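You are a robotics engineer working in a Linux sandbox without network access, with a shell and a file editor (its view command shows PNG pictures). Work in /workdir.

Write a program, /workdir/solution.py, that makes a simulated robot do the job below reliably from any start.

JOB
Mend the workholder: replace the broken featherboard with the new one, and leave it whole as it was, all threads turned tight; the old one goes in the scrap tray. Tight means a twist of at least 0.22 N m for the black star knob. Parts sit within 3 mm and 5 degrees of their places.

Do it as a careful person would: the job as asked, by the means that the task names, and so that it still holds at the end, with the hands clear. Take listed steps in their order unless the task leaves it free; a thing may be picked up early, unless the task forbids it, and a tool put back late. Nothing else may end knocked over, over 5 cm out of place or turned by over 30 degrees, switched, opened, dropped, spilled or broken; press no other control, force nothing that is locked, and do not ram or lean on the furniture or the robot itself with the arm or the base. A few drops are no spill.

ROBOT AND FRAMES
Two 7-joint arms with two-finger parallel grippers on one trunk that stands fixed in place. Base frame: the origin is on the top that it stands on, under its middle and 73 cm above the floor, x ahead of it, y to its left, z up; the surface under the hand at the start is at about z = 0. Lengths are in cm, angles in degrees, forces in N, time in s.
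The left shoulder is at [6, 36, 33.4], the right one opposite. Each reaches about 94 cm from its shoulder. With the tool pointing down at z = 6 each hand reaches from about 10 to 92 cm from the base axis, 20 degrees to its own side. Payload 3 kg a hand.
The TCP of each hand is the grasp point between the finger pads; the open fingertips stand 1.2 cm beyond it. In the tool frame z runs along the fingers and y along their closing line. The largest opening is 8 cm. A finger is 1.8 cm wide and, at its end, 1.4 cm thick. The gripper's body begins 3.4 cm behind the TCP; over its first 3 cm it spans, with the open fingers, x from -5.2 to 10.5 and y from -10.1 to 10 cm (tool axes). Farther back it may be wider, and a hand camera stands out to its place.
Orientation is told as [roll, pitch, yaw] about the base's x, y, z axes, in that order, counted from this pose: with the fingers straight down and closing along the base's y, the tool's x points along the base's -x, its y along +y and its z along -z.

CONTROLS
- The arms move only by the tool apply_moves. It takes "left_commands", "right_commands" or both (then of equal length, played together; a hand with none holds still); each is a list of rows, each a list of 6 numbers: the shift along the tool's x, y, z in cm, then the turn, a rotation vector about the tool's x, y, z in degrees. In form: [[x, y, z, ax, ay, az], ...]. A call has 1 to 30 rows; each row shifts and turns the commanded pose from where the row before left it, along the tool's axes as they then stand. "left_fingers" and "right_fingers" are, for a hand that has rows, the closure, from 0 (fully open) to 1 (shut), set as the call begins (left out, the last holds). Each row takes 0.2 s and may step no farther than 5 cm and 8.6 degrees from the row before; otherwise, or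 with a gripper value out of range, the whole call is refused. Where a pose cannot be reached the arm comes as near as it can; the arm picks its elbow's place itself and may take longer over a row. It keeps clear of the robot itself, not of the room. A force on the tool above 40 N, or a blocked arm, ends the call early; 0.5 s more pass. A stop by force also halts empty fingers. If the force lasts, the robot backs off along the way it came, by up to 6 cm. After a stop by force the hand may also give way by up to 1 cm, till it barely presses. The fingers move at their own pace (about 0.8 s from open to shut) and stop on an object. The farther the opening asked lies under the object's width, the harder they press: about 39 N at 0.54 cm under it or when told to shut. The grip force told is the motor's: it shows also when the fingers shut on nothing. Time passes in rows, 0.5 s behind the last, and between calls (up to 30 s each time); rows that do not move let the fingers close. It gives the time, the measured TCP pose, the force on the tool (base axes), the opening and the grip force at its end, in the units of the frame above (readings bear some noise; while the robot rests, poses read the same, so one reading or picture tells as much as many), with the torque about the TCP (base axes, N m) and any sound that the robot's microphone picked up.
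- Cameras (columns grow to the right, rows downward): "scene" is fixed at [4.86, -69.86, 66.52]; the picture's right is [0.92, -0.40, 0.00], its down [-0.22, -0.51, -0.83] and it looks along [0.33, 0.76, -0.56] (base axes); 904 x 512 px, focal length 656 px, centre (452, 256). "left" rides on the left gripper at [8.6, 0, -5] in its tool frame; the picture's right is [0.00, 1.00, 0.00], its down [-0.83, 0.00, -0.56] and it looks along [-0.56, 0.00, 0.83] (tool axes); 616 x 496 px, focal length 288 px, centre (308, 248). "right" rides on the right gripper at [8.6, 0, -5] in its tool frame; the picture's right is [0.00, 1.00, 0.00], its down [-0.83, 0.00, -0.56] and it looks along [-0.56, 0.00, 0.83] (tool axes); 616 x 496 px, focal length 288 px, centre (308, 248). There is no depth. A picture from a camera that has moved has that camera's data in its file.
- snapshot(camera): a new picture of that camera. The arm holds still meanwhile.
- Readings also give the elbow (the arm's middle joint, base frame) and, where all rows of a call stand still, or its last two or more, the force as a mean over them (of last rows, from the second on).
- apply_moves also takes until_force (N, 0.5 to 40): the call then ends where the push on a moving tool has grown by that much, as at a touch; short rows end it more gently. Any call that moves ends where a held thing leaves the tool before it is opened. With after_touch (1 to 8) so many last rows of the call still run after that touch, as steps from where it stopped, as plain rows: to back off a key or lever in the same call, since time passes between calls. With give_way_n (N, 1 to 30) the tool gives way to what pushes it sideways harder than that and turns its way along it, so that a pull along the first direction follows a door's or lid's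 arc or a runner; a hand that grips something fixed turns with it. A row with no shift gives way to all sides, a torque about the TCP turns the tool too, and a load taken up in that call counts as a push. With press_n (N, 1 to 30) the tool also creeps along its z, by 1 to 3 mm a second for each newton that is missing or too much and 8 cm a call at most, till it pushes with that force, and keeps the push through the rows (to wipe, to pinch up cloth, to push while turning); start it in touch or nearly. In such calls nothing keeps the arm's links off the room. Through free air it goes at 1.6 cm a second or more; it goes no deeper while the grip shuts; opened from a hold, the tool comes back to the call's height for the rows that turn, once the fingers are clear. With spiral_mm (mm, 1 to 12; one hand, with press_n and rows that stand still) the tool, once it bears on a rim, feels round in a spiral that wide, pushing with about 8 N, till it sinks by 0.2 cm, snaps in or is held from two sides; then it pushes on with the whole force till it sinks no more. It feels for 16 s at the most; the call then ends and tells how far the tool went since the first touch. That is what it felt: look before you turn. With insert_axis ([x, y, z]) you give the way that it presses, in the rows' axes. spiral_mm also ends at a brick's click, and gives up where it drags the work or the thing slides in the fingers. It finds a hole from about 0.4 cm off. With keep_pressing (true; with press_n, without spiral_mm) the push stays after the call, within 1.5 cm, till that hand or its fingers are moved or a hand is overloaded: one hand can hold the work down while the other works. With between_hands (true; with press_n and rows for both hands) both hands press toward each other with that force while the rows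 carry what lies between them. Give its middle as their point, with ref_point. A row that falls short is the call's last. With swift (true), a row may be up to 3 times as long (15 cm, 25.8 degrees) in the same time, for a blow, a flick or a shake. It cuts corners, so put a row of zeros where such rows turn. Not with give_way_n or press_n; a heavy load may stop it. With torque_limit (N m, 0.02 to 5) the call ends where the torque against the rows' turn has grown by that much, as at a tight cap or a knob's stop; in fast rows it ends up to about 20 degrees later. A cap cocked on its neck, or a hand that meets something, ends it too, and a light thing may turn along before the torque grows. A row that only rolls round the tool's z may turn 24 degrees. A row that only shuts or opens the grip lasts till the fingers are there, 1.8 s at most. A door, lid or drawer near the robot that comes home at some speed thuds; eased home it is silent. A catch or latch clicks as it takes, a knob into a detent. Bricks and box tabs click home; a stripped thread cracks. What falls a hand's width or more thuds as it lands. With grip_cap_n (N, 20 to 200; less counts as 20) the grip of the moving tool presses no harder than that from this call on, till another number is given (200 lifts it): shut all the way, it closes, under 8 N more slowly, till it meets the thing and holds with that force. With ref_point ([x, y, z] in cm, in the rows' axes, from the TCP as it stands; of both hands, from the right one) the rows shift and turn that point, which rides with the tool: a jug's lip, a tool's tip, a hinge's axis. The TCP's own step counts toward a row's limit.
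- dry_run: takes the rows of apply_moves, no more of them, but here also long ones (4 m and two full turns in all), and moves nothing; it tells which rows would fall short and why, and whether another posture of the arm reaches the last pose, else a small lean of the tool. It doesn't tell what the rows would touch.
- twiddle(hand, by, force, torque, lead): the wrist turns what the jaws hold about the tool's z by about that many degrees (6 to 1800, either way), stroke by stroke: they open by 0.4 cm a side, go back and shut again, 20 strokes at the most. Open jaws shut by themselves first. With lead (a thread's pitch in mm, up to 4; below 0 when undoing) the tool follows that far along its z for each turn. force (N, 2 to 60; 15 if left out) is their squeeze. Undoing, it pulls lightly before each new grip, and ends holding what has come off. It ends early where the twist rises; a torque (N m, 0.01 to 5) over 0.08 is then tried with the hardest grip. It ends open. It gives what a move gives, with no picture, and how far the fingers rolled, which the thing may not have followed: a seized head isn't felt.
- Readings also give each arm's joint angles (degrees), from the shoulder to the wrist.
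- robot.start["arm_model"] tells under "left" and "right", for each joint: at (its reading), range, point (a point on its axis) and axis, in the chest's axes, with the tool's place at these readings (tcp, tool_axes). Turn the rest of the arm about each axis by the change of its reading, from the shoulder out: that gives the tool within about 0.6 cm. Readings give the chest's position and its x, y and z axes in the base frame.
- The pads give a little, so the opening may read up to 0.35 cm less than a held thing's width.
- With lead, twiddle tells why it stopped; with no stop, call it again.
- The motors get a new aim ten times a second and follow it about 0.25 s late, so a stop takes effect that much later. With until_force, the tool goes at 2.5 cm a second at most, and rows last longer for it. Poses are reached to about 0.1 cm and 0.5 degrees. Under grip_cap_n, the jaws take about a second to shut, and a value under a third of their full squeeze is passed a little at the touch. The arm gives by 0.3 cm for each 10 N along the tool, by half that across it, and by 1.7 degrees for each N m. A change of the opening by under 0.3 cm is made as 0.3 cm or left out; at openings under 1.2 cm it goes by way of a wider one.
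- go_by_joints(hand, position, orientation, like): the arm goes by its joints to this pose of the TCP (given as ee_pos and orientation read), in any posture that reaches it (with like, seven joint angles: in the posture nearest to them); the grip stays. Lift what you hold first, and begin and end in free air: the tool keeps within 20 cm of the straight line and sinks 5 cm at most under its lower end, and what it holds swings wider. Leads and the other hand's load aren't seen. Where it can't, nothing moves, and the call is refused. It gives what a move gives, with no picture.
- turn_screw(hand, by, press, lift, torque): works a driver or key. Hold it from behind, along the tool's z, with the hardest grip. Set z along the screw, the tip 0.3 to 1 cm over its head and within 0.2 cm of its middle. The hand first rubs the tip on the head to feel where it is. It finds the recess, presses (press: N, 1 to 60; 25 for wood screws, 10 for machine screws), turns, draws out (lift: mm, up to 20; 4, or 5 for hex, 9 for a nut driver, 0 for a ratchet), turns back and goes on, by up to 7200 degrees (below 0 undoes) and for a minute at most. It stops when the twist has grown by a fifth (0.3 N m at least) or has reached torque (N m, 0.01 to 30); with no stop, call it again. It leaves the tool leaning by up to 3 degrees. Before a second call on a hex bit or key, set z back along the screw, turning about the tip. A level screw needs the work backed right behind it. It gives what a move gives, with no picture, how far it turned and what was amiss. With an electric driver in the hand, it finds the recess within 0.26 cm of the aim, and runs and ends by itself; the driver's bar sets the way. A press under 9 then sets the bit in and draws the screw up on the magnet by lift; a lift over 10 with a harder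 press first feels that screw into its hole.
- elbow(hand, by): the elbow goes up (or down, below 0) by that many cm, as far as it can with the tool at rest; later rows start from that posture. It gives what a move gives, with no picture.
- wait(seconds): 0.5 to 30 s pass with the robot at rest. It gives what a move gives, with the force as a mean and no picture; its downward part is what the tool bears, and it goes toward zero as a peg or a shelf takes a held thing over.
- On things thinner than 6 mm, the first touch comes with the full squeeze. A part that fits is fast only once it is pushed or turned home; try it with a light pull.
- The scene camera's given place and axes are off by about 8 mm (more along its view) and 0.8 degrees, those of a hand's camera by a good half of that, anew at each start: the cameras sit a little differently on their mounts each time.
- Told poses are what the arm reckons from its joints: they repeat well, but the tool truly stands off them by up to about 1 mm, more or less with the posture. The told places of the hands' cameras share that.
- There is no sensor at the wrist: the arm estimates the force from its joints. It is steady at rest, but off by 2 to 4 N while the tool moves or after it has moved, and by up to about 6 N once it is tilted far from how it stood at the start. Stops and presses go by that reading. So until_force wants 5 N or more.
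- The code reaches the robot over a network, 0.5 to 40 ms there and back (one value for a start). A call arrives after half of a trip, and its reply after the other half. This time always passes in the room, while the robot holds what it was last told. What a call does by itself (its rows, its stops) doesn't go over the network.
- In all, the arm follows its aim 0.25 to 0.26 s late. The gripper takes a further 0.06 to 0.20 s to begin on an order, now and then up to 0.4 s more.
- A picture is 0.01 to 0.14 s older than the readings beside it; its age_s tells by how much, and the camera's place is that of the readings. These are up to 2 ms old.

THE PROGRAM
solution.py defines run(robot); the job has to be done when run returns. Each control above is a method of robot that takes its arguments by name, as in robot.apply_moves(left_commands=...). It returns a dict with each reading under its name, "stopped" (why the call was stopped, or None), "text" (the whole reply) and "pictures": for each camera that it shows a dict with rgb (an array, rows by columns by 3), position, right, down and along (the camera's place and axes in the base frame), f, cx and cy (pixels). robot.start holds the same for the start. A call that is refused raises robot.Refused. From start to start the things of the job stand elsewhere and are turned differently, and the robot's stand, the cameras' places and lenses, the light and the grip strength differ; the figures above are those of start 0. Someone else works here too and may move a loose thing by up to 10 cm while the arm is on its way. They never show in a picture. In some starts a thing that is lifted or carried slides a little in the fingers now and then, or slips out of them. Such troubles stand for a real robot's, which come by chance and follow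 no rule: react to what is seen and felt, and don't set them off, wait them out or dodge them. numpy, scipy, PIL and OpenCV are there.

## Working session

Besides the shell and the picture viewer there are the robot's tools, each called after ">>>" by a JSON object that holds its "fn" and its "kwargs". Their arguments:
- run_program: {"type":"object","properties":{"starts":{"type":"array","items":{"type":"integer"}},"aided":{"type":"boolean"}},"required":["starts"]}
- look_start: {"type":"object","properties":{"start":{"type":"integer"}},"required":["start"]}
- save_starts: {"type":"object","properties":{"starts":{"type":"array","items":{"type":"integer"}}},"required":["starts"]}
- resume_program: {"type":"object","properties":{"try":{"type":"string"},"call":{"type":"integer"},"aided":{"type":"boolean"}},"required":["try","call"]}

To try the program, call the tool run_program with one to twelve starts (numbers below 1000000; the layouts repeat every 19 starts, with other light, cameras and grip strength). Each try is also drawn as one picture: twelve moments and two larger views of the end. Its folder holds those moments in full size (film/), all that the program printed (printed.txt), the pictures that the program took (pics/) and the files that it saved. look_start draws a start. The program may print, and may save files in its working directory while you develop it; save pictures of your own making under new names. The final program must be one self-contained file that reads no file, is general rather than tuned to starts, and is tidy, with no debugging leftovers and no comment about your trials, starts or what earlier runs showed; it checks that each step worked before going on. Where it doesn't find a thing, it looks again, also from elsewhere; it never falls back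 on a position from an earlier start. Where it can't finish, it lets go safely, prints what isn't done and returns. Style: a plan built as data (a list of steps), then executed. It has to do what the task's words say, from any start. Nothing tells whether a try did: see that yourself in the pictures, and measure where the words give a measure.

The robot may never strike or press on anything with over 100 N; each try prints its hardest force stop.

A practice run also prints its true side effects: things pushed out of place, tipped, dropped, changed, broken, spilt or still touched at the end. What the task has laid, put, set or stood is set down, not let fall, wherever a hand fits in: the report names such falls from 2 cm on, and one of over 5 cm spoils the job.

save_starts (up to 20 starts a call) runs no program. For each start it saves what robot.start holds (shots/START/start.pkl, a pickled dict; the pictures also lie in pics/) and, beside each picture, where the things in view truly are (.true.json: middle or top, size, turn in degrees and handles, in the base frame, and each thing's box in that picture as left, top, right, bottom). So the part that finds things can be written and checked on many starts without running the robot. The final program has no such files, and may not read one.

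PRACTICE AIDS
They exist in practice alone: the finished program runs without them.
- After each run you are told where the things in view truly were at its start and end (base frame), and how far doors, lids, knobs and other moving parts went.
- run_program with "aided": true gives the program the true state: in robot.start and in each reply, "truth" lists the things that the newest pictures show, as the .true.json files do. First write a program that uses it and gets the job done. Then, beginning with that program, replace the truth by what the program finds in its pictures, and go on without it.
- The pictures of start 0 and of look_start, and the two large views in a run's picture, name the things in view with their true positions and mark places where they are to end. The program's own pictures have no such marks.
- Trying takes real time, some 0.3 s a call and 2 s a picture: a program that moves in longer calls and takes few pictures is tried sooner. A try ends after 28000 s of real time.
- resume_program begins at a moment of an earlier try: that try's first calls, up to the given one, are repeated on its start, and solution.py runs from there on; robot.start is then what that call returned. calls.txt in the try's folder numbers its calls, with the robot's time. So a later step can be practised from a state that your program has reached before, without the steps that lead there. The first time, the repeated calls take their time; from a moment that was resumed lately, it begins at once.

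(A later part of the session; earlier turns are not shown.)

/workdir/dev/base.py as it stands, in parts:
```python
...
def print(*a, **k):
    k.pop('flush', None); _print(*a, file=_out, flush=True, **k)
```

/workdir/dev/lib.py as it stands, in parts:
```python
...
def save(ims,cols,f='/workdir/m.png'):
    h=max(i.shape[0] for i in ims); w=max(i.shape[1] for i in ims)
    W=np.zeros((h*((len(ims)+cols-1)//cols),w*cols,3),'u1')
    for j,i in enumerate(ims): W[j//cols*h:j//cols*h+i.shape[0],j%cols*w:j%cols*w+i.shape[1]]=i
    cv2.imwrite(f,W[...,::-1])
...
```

>>> {"fn": "run_program", "kwargs": {"starts": [500,501,502,503,504,505,506,507,508,509,510,511]}}

```text
start 500: the program ran to its end; ended at 1022 s after 466 calls; force stops 0; side effects: none; picture: runs/044_start500/film.png
truly, at the start (base frame, cm): new featherboard middle [38.8, -21.7, 0.7], turned -75.0 degrees; orange featherboard middle [40.5, 7.1, 5.9], turned -90.0 degrees; thick brass washer middle [40.5, 14.5, 7.0], turned -90.0 degrees; thick brass washer middle [40.5, 6.5, 7.0], turned -90.0 degrees; black star knob middle [40.5, 14.5, 8.7], turned -90.0 degrees; black star knob middle [40.5, 6.5, 8.7], turned -90.0 degrees; broken featherboard middle [40.5, 7.1, 2.5], turned -90.0 degrees; feather scrap top [53.1, 32.4, 0.4], turned -95.0 degrees; featherboard leaflet middle [63.6, 1.5, 13.3], turned -94.0 degrees; scrap tray middle [53.1, 32.4, 1.5], turned -95.0 degrees
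truly, at the end (base frame, cm): new featherboard middle [40.6, 7.0, 2.5], turned -90.0 degrees; walnut spacer middle [40.5, 10.5, 4.2], turned -90.0 degrees; orange featherboard middle [40.5, 7.0, 5.9], turned -90.0 degrees; thick brass washer middle [40.6, 14.5, 7.0], turned -90.0 degrees; thick brass washer middle [40.6, 6.5, 7.0], turned -97.0 degrees; black star knob middle [40.5, 14.5, 8.7], turned -126.0 degrees; black star knob middle [40.5, 6.5, 8.7], turned -119.0 degrees; broken featherboard middle [53.1, 32.3, 1.1], turned -5.0 degrees; feather scrap top [53.1, 32.4, 0.4], turned -95.0 degrees
The workholder is mended.

start 501: the program ran to its end; ended at 1038 s after 478 calls; force stops 3, the hardest at 44 N; side effects: none; picture: runs/044_start501/film.png
truly, at the start (base frame, cm): new featherboard middle [20.7, 11.5, 0.7], turned 50.0 degrees; walnut spacer middle [35.5, 40.5, 4.2], turned -90.0 degrees; orange featherboard middle [35.5, 37.1, 5.9], turned -90.0 degrees; thick brass washer middle [35.5, 44.5, 7.0], turned -90.0 degrees; thick brass washer middle [35.5, 36.5, 7.0], turned -90.0 degrees; black star knob middle [35.5, 44.5, 8.7], turned -90.0 degrees; black star knob middle [35.5, 36.5, 8.7], turned -90.0 degrees; broken featherboard middle [35.5, 37.1, 2.5], turned -90.0 degrees; featherboard leaflet middle [59.2, 44.4, 13.3], turned -91.0 degrees
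truly, at the end (base frame, cm): new featherboard middle [35.5, 37.1, 2.5], turned -90.0 degrees; walnut spacer middle [35.6, 40.5, 4.2], turned -90.0 degrees; orange featherboard middle [35.6, 37.2, 5.9], turned -90.0 degrees; thick brass washer middle [35.5, 44.6, 7.0], turned -111.0 degrees; thick brass washer middle [35.5, 36.5, 7.0], turned -151.0 degrees; black star knob middle [35.5, 44.5, 8.7], turned 172.0 degrees; black star knob middle [35.5, 36.5, 8.7], turned 49.0 degrees; broken featherboard middle [21.7, 65.9, 1.1], turned -146.0 degrees; feather scrap top [21.7, 65.9, 0.4], turned -56.0 degrees
The workholder is mended.

start 502: the program ran to its end; ended at 959 s after 456 calls; force stops 0; side effects: none; picture: runs/044_start502/film.png
truly, at the start (base frame, cm): new featherboard middle [34.2, -27.4, 0.7], turned 164.0 degrees; walnut spacer middle [40.5, -4.5, 4.2], turned -90.0 degrees; orange featherboard middle [40.5, -7.9, 5.9], turned -90.0 degrees; thick brass washer middle [40.5, -0.5, 7.0], turned -90.0 degrees; thick brass washer middle [40.5, -8.5, 7.0], turned -90.0 degrees; black star knob middle [40.5, -0.5, 8.7], turned -90.0 degrees; black star knob middle [40.5, -8.5, 8.7], turned -90.0 degrees; broken featherboard middle [40.5, -7.9, 2.5], turned -90.0 degrees; feather scrap top [26.7, 17.8, 0.4], turned -87.0 degrees; featherboard leaflet middle [60.6, -8.3, 13.3], turned -77.0 degrees; scrap tray middle [26.7, 17.8, 1.5], turned -87.0 degrees
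truly, at the end (base frame, cm): new featherboard middle [40.5, -7.8, 2.5], turned -90.0 degrees; walnut spacer middle [40.5, -4.5, 4.2], turned -90.0 degrees; orange featherboard middle [40.4, -7.9, 5.9], turned -90.0 degrees; thick brass washer middle [40.4, -0.5, 7.0], turned -89.0 degrees; thick brass washer middle [40.5, -8.4, 7.0], turned -98.0 degrees; black star knob middle [40.5, -0.5, 8.7], turned 115.0 degrees; black star knob middle [40.5, -8.5, 8.7], turned -61.0 degrees; broken featherboard middle [26.8, 18.0, 1.1], turned -177.0 degrees; feather scrap top [26.7, 17.8, 0.4], turned -87.0 degrees
The workholder is mended.

start 503: the program ran to its end; ended at 1130 s after 488 calls; force stops 1, the hardest at 40 N; side effects: none; picture: runs/044_start503/film.png
truly, at the start (base frame, cm): new featherboard middle [19.6, -15.2, 0.7], turned 140.0 degrees; walnut spacer middle [32.5, 10.6, 4.2], turned -135.0 degrees; orange featherboard middle [30.1, 8.2, 5.9], turned -135.0 degrees; thick brass washer middle [35.4, 13.4, 7.0], turned -135.0 degrees; thick brass washer middle [29.7, 7.8, 7.0], turned -135.0 degrees; black star knob middle [35.4, 13.4, 8.7], turned -135.0 degrees; black star knob middle [29.7, 7.8, 8.7], turned -135.0 degrees; broken featherboard middle [30.1, 8.2, 2.5], turned -135.0 degrees; feather scrap top [52.6, 34.3, 0.4], turned -138.0 degrees; featherboard leaflet middle [51.9, -6.4, 13.3], turned -133.0 degrees; scrap tray middle [52.6, 34.3, 1.5], turned -138.0 degrees
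truly, at the end (base frame, cm): new featherboard middle [30.1, 8.3, 2.5], turned -136.0 degrees; orange featherboard middle [30.1, 8.2, 5.9], turned -135.0 degrees; thick brass washer middle [35.4, 13.4, 7.0], turned -68.0 degrees; thick brass washer middle [29.6, 7.8, 7.0], turned -134.0 degrees; black star knob middle [35.4, 13.4, 8.7], turned -1.0 degrees; black star knob middle [29.7, 7.8, 8.7], turned 68.0 degrees; broken featherboard middle [52.8, 34.5, 1.1], turned -48.0 degrees; feather scrap top [52.6, 34.3, 0.4], turned -138.0 degrees
The workholder is mended.

start 504: the program ran to its end; ended at 1256 s after 545 calls; force stops 0; side effects: none; picture: runs/044_start504/film.png
truly, at the start (base frame, cm): new featherboard middle [43.6, -35.0, 0.7], turned -158.0 degrees; walnut spacer middle [40.5, -4.5, 4.2], turned -90.0 degrees; orange featherboard middle [40.5, -7.9, 5.9], turned -90.0 degrees; thick brass washer middle [40.5, -0.5, 7.0], turned -90.0 degrees; thick brass washer middle [40.5, -8.5, 7.0], turned -90.0 degrees; black star knob middle [40.5, -0.5, 8.7], turned -90.0 degrees; black star knob middle [40.5, -8.5, 8.7], turned -90.0 degrees; broken featherboard middle [40.5, -7.9, 2.5], turned -90.0 degrees; feather scrap top [40.4, 17.8, 0.4], turned -108.0 degrees; featherboard leaflet middle [68.1, -3.4, 13.3], turned -90.0 degrees; scrap tray middle [40.4, 17.8, 1.5], turned -108.0 degrees
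truly, at the end (base frame, cm): new featherboard middle [40.4, -7.9, 2.5], turned -90.0 degrees; walnut spacer middle [40.5, -4.4, 4.2], turned -90.0 degrees; orange featherboard middle [40.6, -7.8, 5.9], turned -90.0 degrees; thick brass washer middle [40.5, -0.4, 7.0], turned 73.0 degrees; thick brass washer middle [40.5, -8.4, 7.0], turned -97.0 degrees; black star knob middle [40.5, -0.5, 8.7], turned 110.0 degrees; black star knob middle [40.5, -8.5, 8.7], turned 55.0 degrees; broken featherboard middle [40.4, 17.8, 1.1], turned -17.0 degrees; feather scrap top [40.4, 17.8, 0.4], turned -108.0 degrees
The workholder is mended.

start 505: the program ran to its end; ended at 1092 s after 496 calls; force stops 1, the hardest at 40 N; side effects: none; picture: runs/044_start505/film.png
truly, at the start (base frame, cm): new featherboard middle [27.7, 33.6, 0.7], turned 159.0 degrees; walnut spacer middle [53.7, 31.8, 4.2], turned -135.0 degrees; orange featherboard middle [51.3, 29.4, 5.9], turned -135.0 degrees; thick brass washer middle [56.6, 34.6, 7.0], turned -135.0 degrees; thick brass washer middle [50.9, 29.0, 7.0], turned -135.0 degrees; black star knob middle [56.6, 34.6, 8.7], turned -135.0 degrees; black star knob middle [50.9, 29.0, 8.7], turned -135.0 degrees; broken featherboard middle [51.3, 29.4, 2.5], turned -135.0 degrees; feather scrap top [71.9, 56.3, 0.4], turned -124.0 degrees; featherboard leaflet middle [62.4, 13.4, 13.3], turned -138.0 degrees
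truly, at the end (base frame, cm): new featherboard middle [51.3, 29.3, 2.5], turned -135.0 degrees; walnut spacer middle [53.8, 31.9, 4.2], turned -135.0 degrees; orange featherboard middle [51.4, 29.4, 5.9], turned -135.0 degrees; thick brass washer middle [56.5, 34.6, 7.0], turned -137.0 degrees; thick brass washer middle [50.9, 29.0, 7.0], turned 9.0 degrees; black star knob middle [56.6, 34.6, 8.7], turned -84.0 degrees; black star knob middle [50.9, 29.0, 8.7], turned 5.0 degrees; broken featherboard middle [72.0, 56.5, 1.1], turned -34.0 degrees; feather scrap top [71.9, 56.3, 0.4], turned -124.0 degrees
The workholder is mended.

start 506: the program ran to its end; ended at 987 s after 459 calls; force stops 0; side effects: none; picture: runs/044_start506/film.png
truly, at the start (base frame, cm): new featherboard middle [26.6, -11.0, 0.7], turned 81.0 degrees; walnut spacer middle [40.5, -4.5, 4.2], turned -90.0 degrees; orange featherboard middle [40.5, -7.9, 5.9], turned -90.0 degrees; thick brass washer middle [40.5, -0.5, 7.0], turned -90.0 degrees; thick brass washer middle [40.5, -8.5, 7.0], turned -90.0 degrees; black star knob middle [40.5, -0.5, 8.7], turned -90.0 degrees; black star knob middle [40.5, -8.5, 8.7], turned -90.0 degrees; broken featherboard middle [40.5, -7.9, 2.5], turned -90.0 degrees; feather scrap top [37.1, 18.2, 0.4], turned -88.0 degrees; featherboard leaflet middle [65.7, -19.2, 13.3], turned -87.0 degrees; scrap tray middle [37.1, 18.2, 1.5], turned -88.0 degrees
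truly, at the end (base frame, cm): new featherboard middle [40.4, -7.9, 2.5], turned -90.0 degrees; walnut spacer middle [40.5, -4.4, 4.2], turned -90.0 degrees; orange featherboard middle [40.5, -7.9, 5.9], turned -90.0 degrees; thick brass washer middle [40.6, -0.5, 7.0], turned -91.0 degrees; thick brass washer middle [40.6, -8.5, 7.0], turned -85.0 degrees; black star knob middle [40.5, -0.5, 8.7], turned -122.0 degrees; black star knob middle [40.5, -8.5, 8.7], turned 52.0 degrees; broken featherboard middle [37.1, 18.3, 1.1], turned -179.0 degrees; feather scrap top [37.1, 18.2, 0.4], turned -88.0 degrees
The workholder is mended.

start 507: the program ran to its end; ended at 1094 s after 508 calls; force stops 1, the hardest at 40 N; side effects: none; picture: runs/044_start507/film.png
truly, at the start (base frame, cm): new featherboard middle [20.2, 20.1, 0.7], turned 46.0 degrees; walnut spacer middle [40.5, 45.5, 4.2], turned -90.0 degrees; orange featherboard middle [40.5, 42.1, 5.9], turned -90.0 degrees; thick brass washer middle [40.5, 49.5, 7.0], turned -90.0 degrees; thick brass washer middle [40.5, 41.5, 7.0], turned -90.0 degrees; black star knob middle [40.5, 49.5, 8.7], turned -90.0 degrees; black star knob middle [40.5, 41.5, 8.7], turned -90.0 degrees; broken featherboard middle [40.5, 42.1, 2.5], turned -90.0 degrees; feather scrap top [28.7, 73.4, 0.4], turned -78.0 degrees; featherboard leaflet middle [60.0, 40.4, 13.3], turned -95.0 degrees; scrap tray middle [28.7, 73.4, 1.5], turned -78.0 degrees
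truly, at the end (base frame, cm): new featherboard middle [40.4, 42.0, 2.5], turned -91.0 degrees; walnut spacer middle [40.6, 45.4, 4.2], turned -90.0 degrees; orange featherboard middle [40.5, 42.1, 5.9], turned -90.0 degrees; thick brass washer middle [40.6, 49.5, 7.0], turned -98.0 degrees; thick brass washer middle [40.6, 41.5, 7.0], turned 158.0 degrees; black star knob middle [40.5, 49.5, 8.7], turned -123.0 degrees; black star knob middle [40.5, 41.5, 8.7], turned 119.0 degrees; broken featherboard middle [28.7, 73.3, 1.1], turned 12.0 degrees; feather scrap top [28.7, 73.4, 0.4], turned -78.0 degrees
The workholder is mended.

start 508: the program ran to its end; ended at 1081 s after 482 calls; force stops 0; side effects: none; picture: runs/044_start508/film.png
truly, at the start (base frame, cm): new featherboard middle [24.4, -13.5, 0.7], turned -65.0 degrees; orange featherboard middle [40.5, 2.1, 5.9], turned -90.0 degrees; thick brass washer middle [40.5, 9.5, 7.0], turned -90.0 degrees; thick brass washer middle [40.5, 1.5, 7.0], turned -90.0 degrees; black star knob middle [40.5, 9.5, 8.7], turned -90.0 degrees; black star knob middle [40.5, 1.5, 8.7], turned -90.0 degrees; broken featherboard middle [40.5, 2.1, 2.5], turned -90.0 degrees; feather scrap top [40.0, 35.0, 0.4], turned -91.0 degrees; scrap tray middle [40.0, 35.0, 1.5], turned -91.0 degrees; featherboard leaflet middle [66.6, 7.5, 13.3], turned -88.0 degrees
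truly, at the end (base frame, cm): new featherboard middle [40.4, 2.1, 2.5], turned -90.0 degrees; walnut spacer middle [40.6, 5.5, 4.2], turned -90.0 degrees; orange featherboard middle [40.5, 2.0, 5.9], turned -90.0 degrees; thick brass washer middle [40.5, 9.4, 7.0], turned -91.0 degrees; thick brass washer middle [40.5, 1.5, 7.0], turned -89.0 degrees; black star knob middle [40.5, 9.5, 8.7], turned -119.0 degrees; black star knob middle [40.5, 1.5, 8.7], turned -121.0 degrees; broken featherboard middle [40.0, 34.9, 1.1], turned 179.0 degrees; feather scrap top [40.0, 35.0, 0.4], turned -91.0 degrees
The workholder is mended.

start 509: the program ran to its end; ended at 928 s after 445 calls; force stops 0; side effects: none; picture: runs/044_start509/film.png
truly, at the start (base frame, cm): new featherboard middle [37.3, -0.7, 0.7], turned 31.0 degrees; walnut spacer middle [40.5, 25.5, 4.2], turned -90.0 degrees; orange featherboard middle [40.5, 22.1, 5.9], turned -90.0 degrees; thick brass washer middle [40.5, 29.5, 7.0], turned -90.0 degrees; thick brass washer middle [40.5, 21.5, 7.0], turned -90.0 degrees; black star knob middle [40.5, 29.5, 8.7], turned -90.0 degrees; black star knob middle [40.5, 21.5, 8.7], turned -90.0 degrees; broken featherboard middle [40.5, 22.1, 2.5], turned -90.0 degrees; feather scrap top [30.1, 55.0, 0.4], turned -114.0 degrees; featherboard leaflet middle [65.1, 11.2, 13.3], turned -91.0 degrees; scrap tray middle [30.1, 55.0, 1.5], turned -114.0 degrees
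truly, at the end (base frame, cm): new featherboard middle [40.4, 22.0, 2.5], turned -90.0 degrees; walnut spacer middle [40.4, 25.5, 4.2], turned -90.0 degrees; orange featherboard middle [40.6, 22.0, 5.9], turned -90.0 degrees; thick brass washer middle [40.4, 29.5, 7.0], turned -16.0 degrees; thick brass washer middle [40.5, 21.5, 7.0], turned -91.0 degrees; black star knob middle [40.5, 29.5, 8.7], turned -2.0 degrees; black star knob middle [40.5, 21.5, 8.7], turned -4.0 degrees; broken featherboard middle [30.1, 55.0, 1.1], turned -24.0 degrees; feather scrap top [30.1, 55.0, 0.4], turned -114.0 degrees
The workholder is mended.

start 510: the program ran to its end; ended at 1136 s after 513 calls; force stops 0; side effects: none; picture: runs/044_start510/film.png
truly, at the start (base frame, cm): new featherboard middle [28.1, -30.0, 0.7], turned 81.0 degrees; orange featherboard middle [40.5, -7.9, 5.9], turned -90.0 degrees; thick brass washer middle [40.5, -0.5, 7.0], turned -90.0 degrees; thick brass washer middle [40.5, -8.5, 7.0], turned -90.0 degrees; black star knob middle [40.5, -0.5, 8.7], turned -90.0 degrees; black star knob middle [40.5, -8.5, 8.7], turned -90.0 degrees; broken featherboard middle [40.5, -7.9, 2.5], turned -90.0 degrees; feather scrap top [27.0, 20.3, 0.4], turned -77.0 degrees; featherboard leaflet middle [60.7, -9.8, 13.3], turned -84.0 degrees; scrap tray middle [27.0, 20.3, 1.5], turned -77.0 degrees
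truly, at the end (base frame, cm): new featherboard middle [40.5, -8.0, 2.5], turned -90.0 degrees; walnut spacer middle [40.6, -4.5, 4.2], turned -90.0 degrees; orange featherboard middle [40.4, -7.9, 5.9], turned -91.0 degrees; thick brass washer middle [40.6, -0.5, 7.0], turned -98.0 degrees; thick brass washer middle [40.5, -8.4, 7.0], turned -84.0 degrees; black star knob middle [40.5, -0.5, 8.7], turned 116.0 degrees; black star knob middle [40.5, -8.5, 8.7], turned 55.0 degrees; broken featherboard middle [27.1, 20.4, 1.1], turned -167.0 degrees; feather scrap top [27.0, 20.3, 0.4], turned -77.0 degrees
The workholder is mended.

start 511: the program ran to its end; ended at 986 s after 477 calls; force stops 0; side effects: none; picture: runs/044_start511/film.png
truly, at the start (base frame, cm): new featherboard middle [27.3, -31.2, 0.7], turned -34.0 degrees; walnut spacer middle [40.5, 5.5, 4.2], turned -90.0 degrees; orange featherboard middle [40.5, 2.1, 5.9], turned -90.0 degrees; thick brass washer middle [40.5, 9.5, 7.0], turned -90.0 degrees; thick brass washer middle [40.5, 1.5, 7.0], turned -90.0 degrees; black star knob middle [40.5, 9.5, 8.7], turned -90.0 degrees; black star knob middle [40.5, 1.5, 8.7], turned -90.0 degrees; broken featherboard middle [40.5, 2.1, 2.5], turned -90.0 degrees; feather scrap top [39.5, 32.1, 0.4], turned -90.0 degrees; featherboard leaflet middle [59.7, 3.3, 13.3], turned -92.0 degrees; scrap tray middle [39.5, 32.1, 1.5], turned -90.0 degrees
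truly, at the end (base frame, cm): new featherboard middle [40.5, 2.1, 2.5], turned -90.0 degrees; walnut spacer middle [40.6, 5.6, 4.2], turned -90.0 degrees; orange featherboard middle [40.6, 2.1, 5.9], turned -90.0 degrees; thick brass washer middle [40.6, 9.4, 7.0], turned -91.0 degrees; thick brass washer middle [40.6, 1.5, 7.0], turned -89.0 degrees; black star knob middle [40.5, 9.5, 8.7], turned 113.0 degrees; black star knob middle [40.5, 1.5, 8.7], turned 179.0 degrees; broken featherboard middle [39.6, 32.0, 1.1], turned -180.0 degrees; feather scrap top [39.5, 32.1, 0.4], turned -90.0 degrees
The workholder is mended.
```

```bash
cd /workdir && cmp solution.py dev/final_v4.py && ls runs/044_start501 runs/044_start501/film && for s in 500 501 502 503 504 505 506 507 508 509 510 511; do echo "== $s: $(cat runs/044_start$s/printed.txt | tr '\n' '|' | cut -c1-400)"; done; tail -30 runs/044_start501/calls.txt | cut -c1-220; grep -n -i "stop\|force" runs/044_start50[1357]/calls.txt | grep -v until_force | cut -c1-220 | head -20; grep -n "def twist_tight" -A32 solution.py
```

```text
runs/044_start501:
calls.txt
film
film.png
pics
printed.txt
solution.py

runs/044_start501/film:
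00_0s.png
01_50s.png
02_99s.png
03_146s.png
04_185s.png
05_257s.png
06_320s.png
07_445s.png
08_555s.png
09_773s.png
10_906s.png
11_1038s.png
== 500: The workholder is mended.|
== 501: The workholder is mended.|
== 502: The workholder is mended.|
== 503: The workholder is mended.|
== 504: The workholder is mended.|
== 505: The workholder is mended.|
== 506: The workholder is mended.|
== 507: The workholder is mended.|
== 508: The workholder is mended.|
== 509: The workholder is mended.|
== 510: The workholder is mended.|
== 511: The workholder is mended.|
449 970.0 s apply_moves
450 973.1 s apply_moves
451 973.8 s apply_moves
452 974.9 s apply_moves
453 978.1 s apply_moves
454 979.4 s apply_moves
455 982.5 s apply_moves
456 983.2 s apply_moves
457 984.8 s apply_moves
458 992.2 s apply_moves
459 993.5 s apply_moves
460 996.6 s apply_moves
461 997.3 s apply_moves
462 998.4 s apply_moves
463 1004.4 s apply_moves
464 1005.7 s apply_moves
465 1008.7 s apply_moves
466 1009.4 s apply_moves
467 1010.6 s apply_moves
468 1012.2 s apply_moves
469 1013.2 s apply_moves
470 1014.3 s apply_moves
471 1015.5 s apply_moves
472 1027.8 s twiddle
473 1028.8 s apply_moves
474 1029.7 s apply_moves
475 1030.8 s go_by_joints
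476 1030.8 s snapshot
477 1036.1 s go_by_joints
478 1037.8 s apply_moves
1903:    def twist_tight(self, arm, knob):
1904-        for _ in range(4):
1905-            self.regrip(arm, knob, -1)
1906-            stopped = arm.call("twiddle", by=480, force=30, lead=10 * PITCH, torque=TIGHT)
1907-            if "rose to the torque" in stopped:
1908-                arm.release(5.2)
1909-                self.lift(arm)
1910-                return
1911-            knob.frame = pose(*knob.frame[:2, 3], max(arm.tool[2, 3] - knob.hold, knob.seat[2, 3]),
1912-                              heading(arm.tool[:, 0]))
1913-        raise Trouble(f"the {knob.name} does not get tight")
1914-
1915-    # ---- the steps
1916-
1917-    def measure_workholder(self):
1918-        scene = self.scene
1919-        holds = [scene.holds(part, part.frame, True) for part in scene.parts.values() if part.on_studs]
1920-        costs = [sum(min([hold.cost for hold in some if hold.arm is arm], default=NO_WAY) for some in holds)
1921-                 for arm in self.arms]
1922-        self.calibrate(self.arms[int(np.argmin(costs))], scene.plate)
1923-
1924-    def make_sure_of(self, part):
1925-        arm = self.watcher(part)
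1926-        self.sight(arm, part, self.over(arm, part, 24))
1927-
1928-    def share_out_table(self):
1929-        self.scene.reserve([part for part in self.scene.parts.values() if part.on_studs and part.kind is not OLD_BOARD])
1930-
1931-    @property
1932-    def holder(self):
1933-        """The arm that holds a part, if any."""
1934-        return next((arm for arm in self.arms if arm.part), None)
1935-
```

View /workdir/runs/044_start503/film.png

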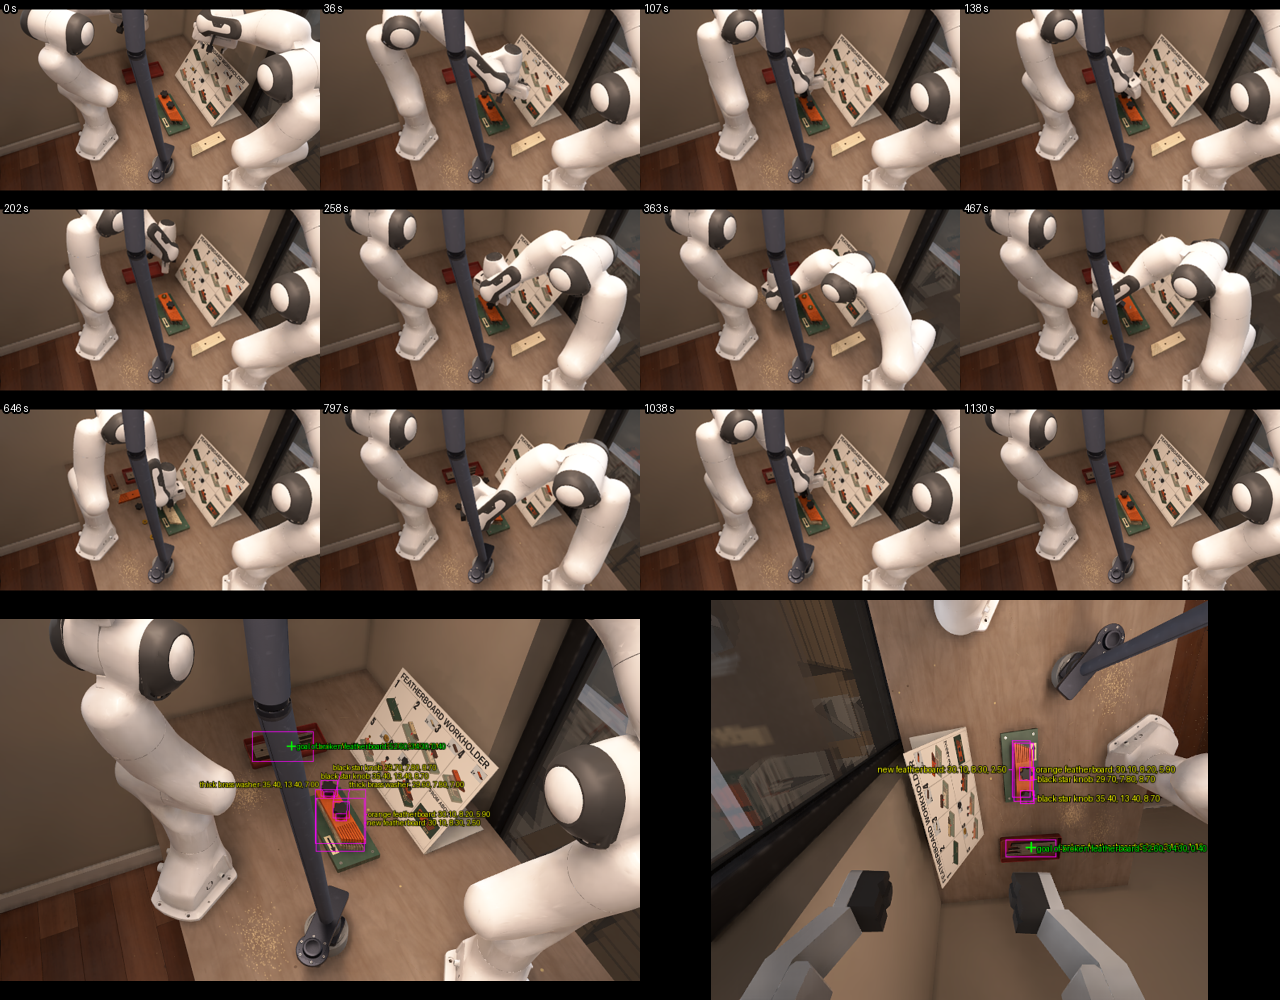

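View /workdir/runs/044_start501/film.png

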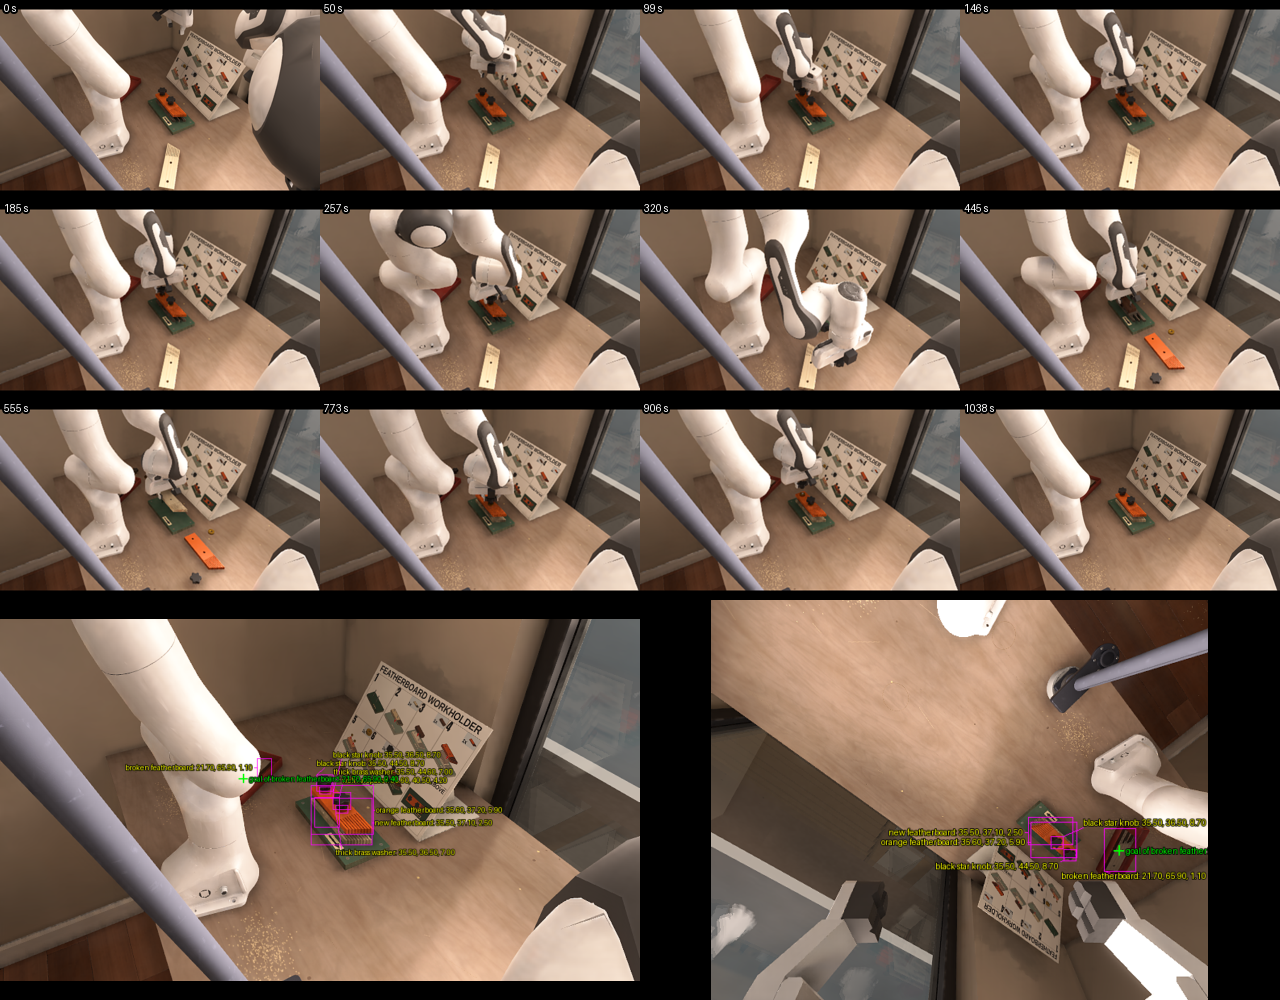

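```bash
cd /workdir && grep -n "^TIGHT" solution.py; python3 - <<'E'
import glob,json
from PIL import Image,ImageDraw
W=Image.new('RGB',(4*462,3*372))
for i,s in enumerate(range(500,512)):
    fs=[f for f in sorted(glob.glob(f'runs/044_start{s}/pics/*.png')) if 'scene' not in f]
    print(s,len(fs),fs[-1])
    im=Image.open(fs[-1]).convert('RGB').resize((462,372)); ImageDraw.Draw(im).text((5,5),str(s),fill='yellow'); W.paste(im,(462*(i%4),372*(i//4)))
W.save('/tmp/m.png')
fs=[f for f in sorted(glob.glob('runs/044_start504/pics/*.png')) if 'scene' not in f][8:]
n=10; W=Image.new('RGB',(n*200,161*((len(fs)+n-1)//n)))
for i,f in enumerate(fs):
    im=Image.open(f).convert('RGB').resize((200,161)); ImageDraw.Draw(im).text((3,3),f.split('/')[-1][:-4],fill='yellow'); W.paste(im,(200*(i%n),161*(i//n)))
W.save('/tmp/m2.png')
E
```

```text
1375:TIGHT = 0.5          # N m asked for at the wrist, well above the least that counts as tight
500 55 runs/044_start500/pics/517_left.png
501 48 runs/044_start501/pics/527_left.png
502 48 runs/044_start502/pics/505_left.png
503 56 runs/044_start503/pics/536_left.png
504 74 runs/044_start504/pics/598_left.png
505 56 runs/044_start505/pics/548_left.png
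506 50 runs/044_start506/pics/507_left.png
507 60 runs/044_start507/pics/560_left.png
508 57 runs/044_start508/pics/533_left.png
509 48 runs/044_start509/pics/494_left.png
510 60 runs/044_start510/pics/566_left.png
511 50 runs/044_start511/pics/527_left.png
```

View /tmp/m.png

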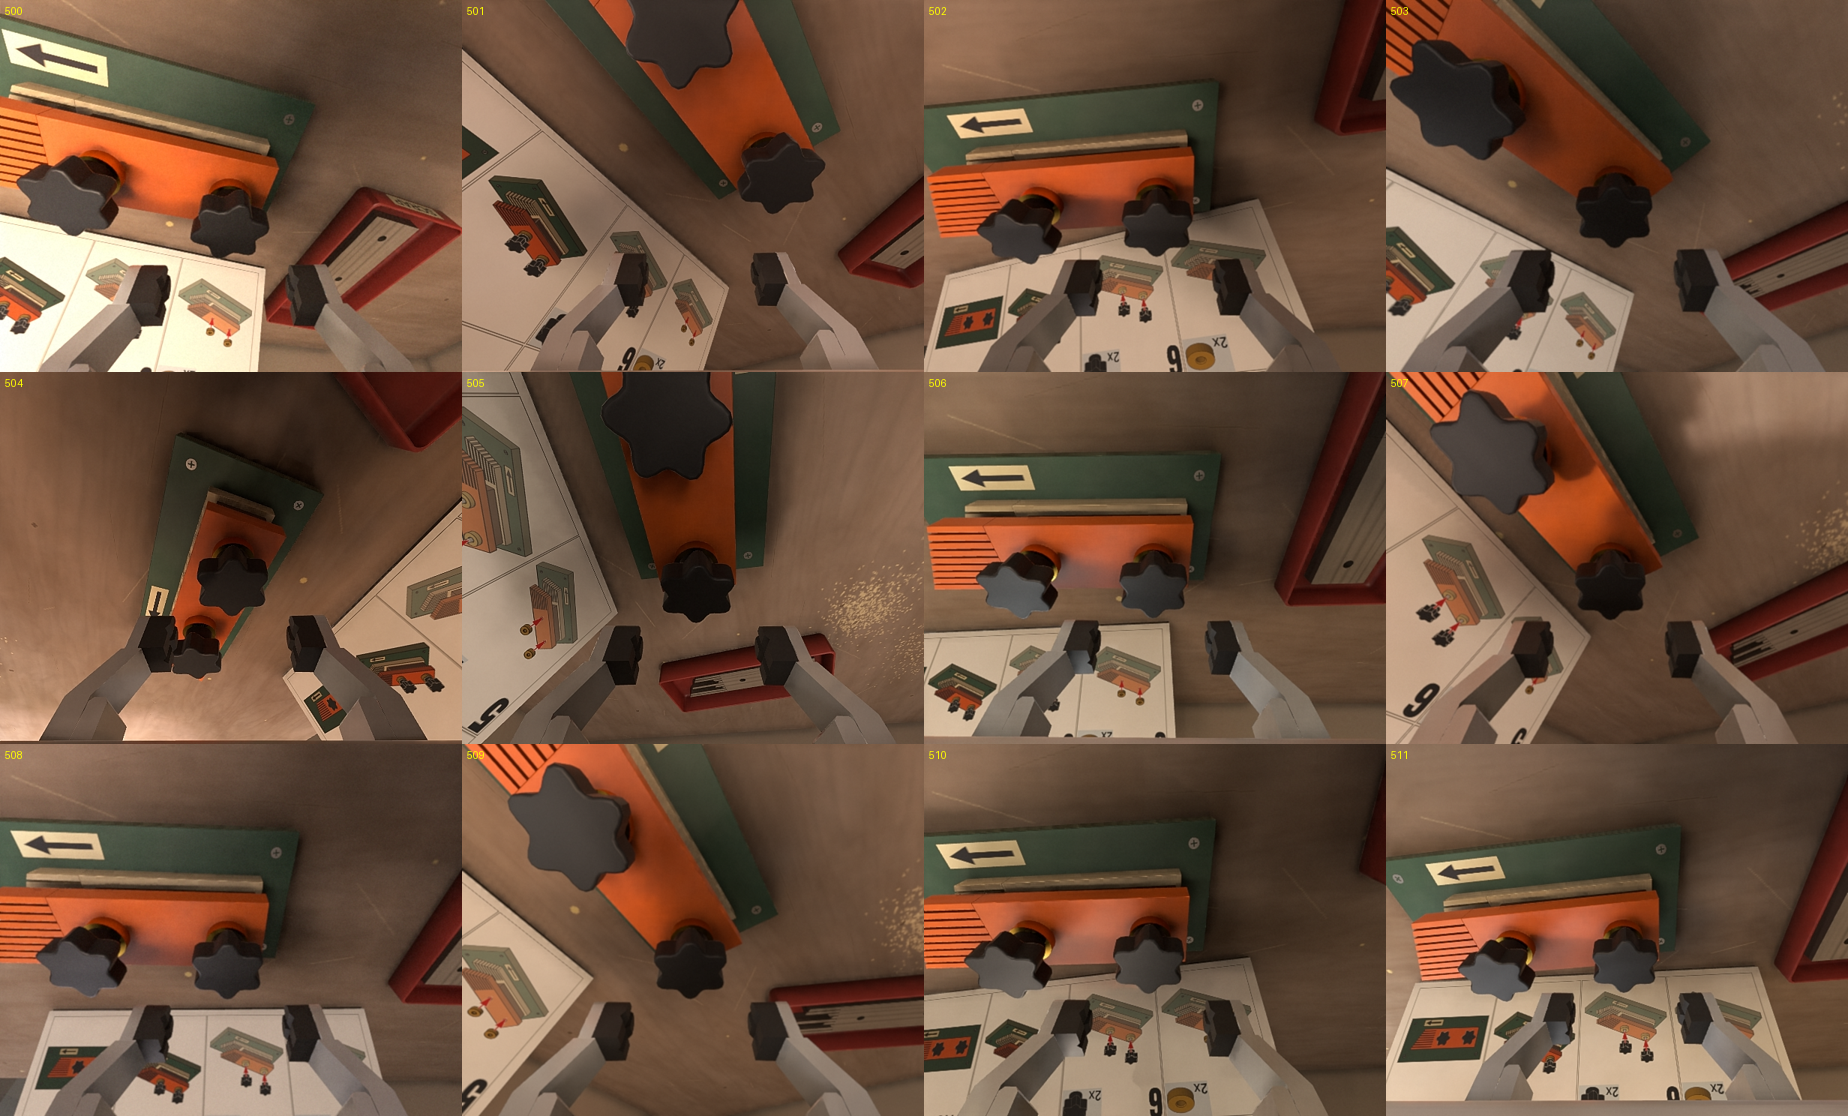

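View /tmp/m2.png

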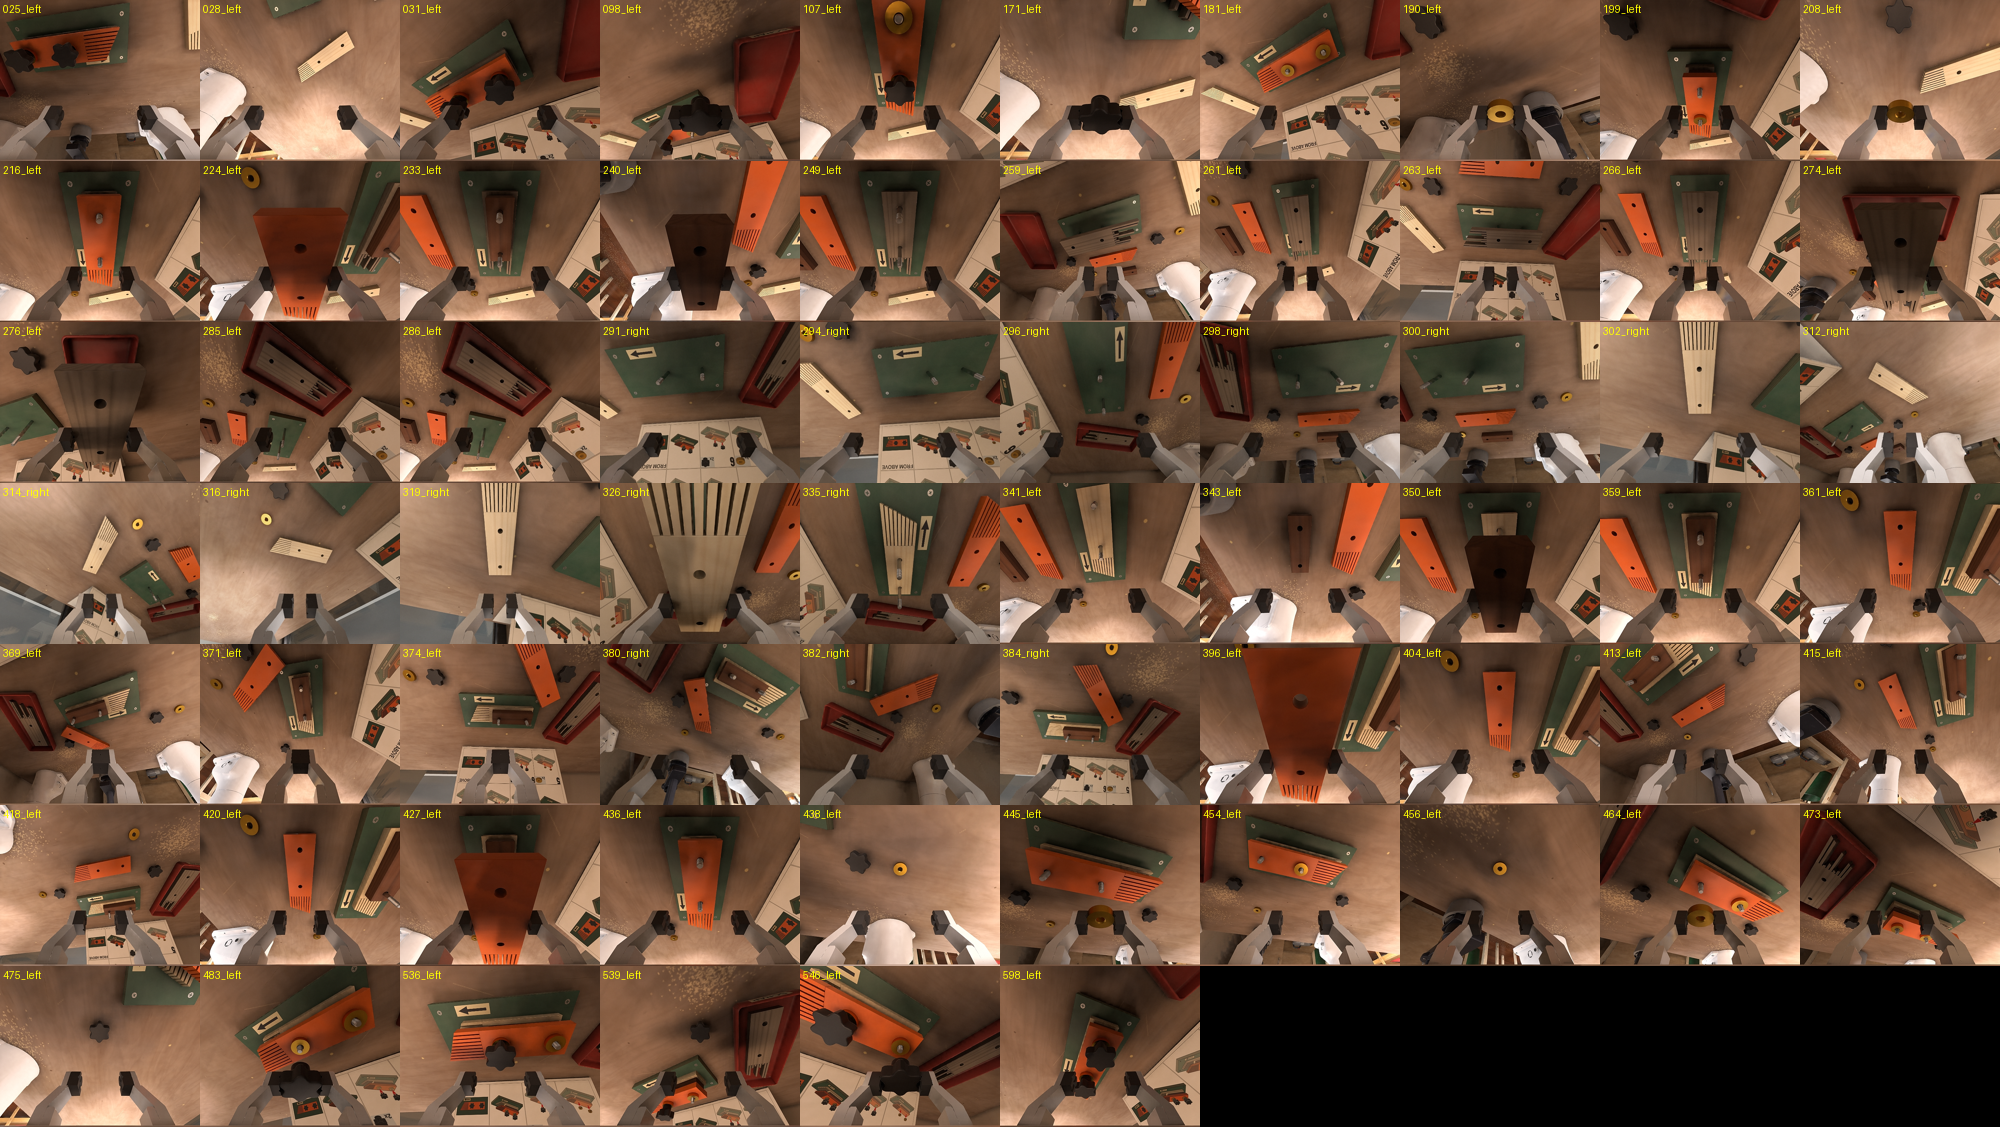

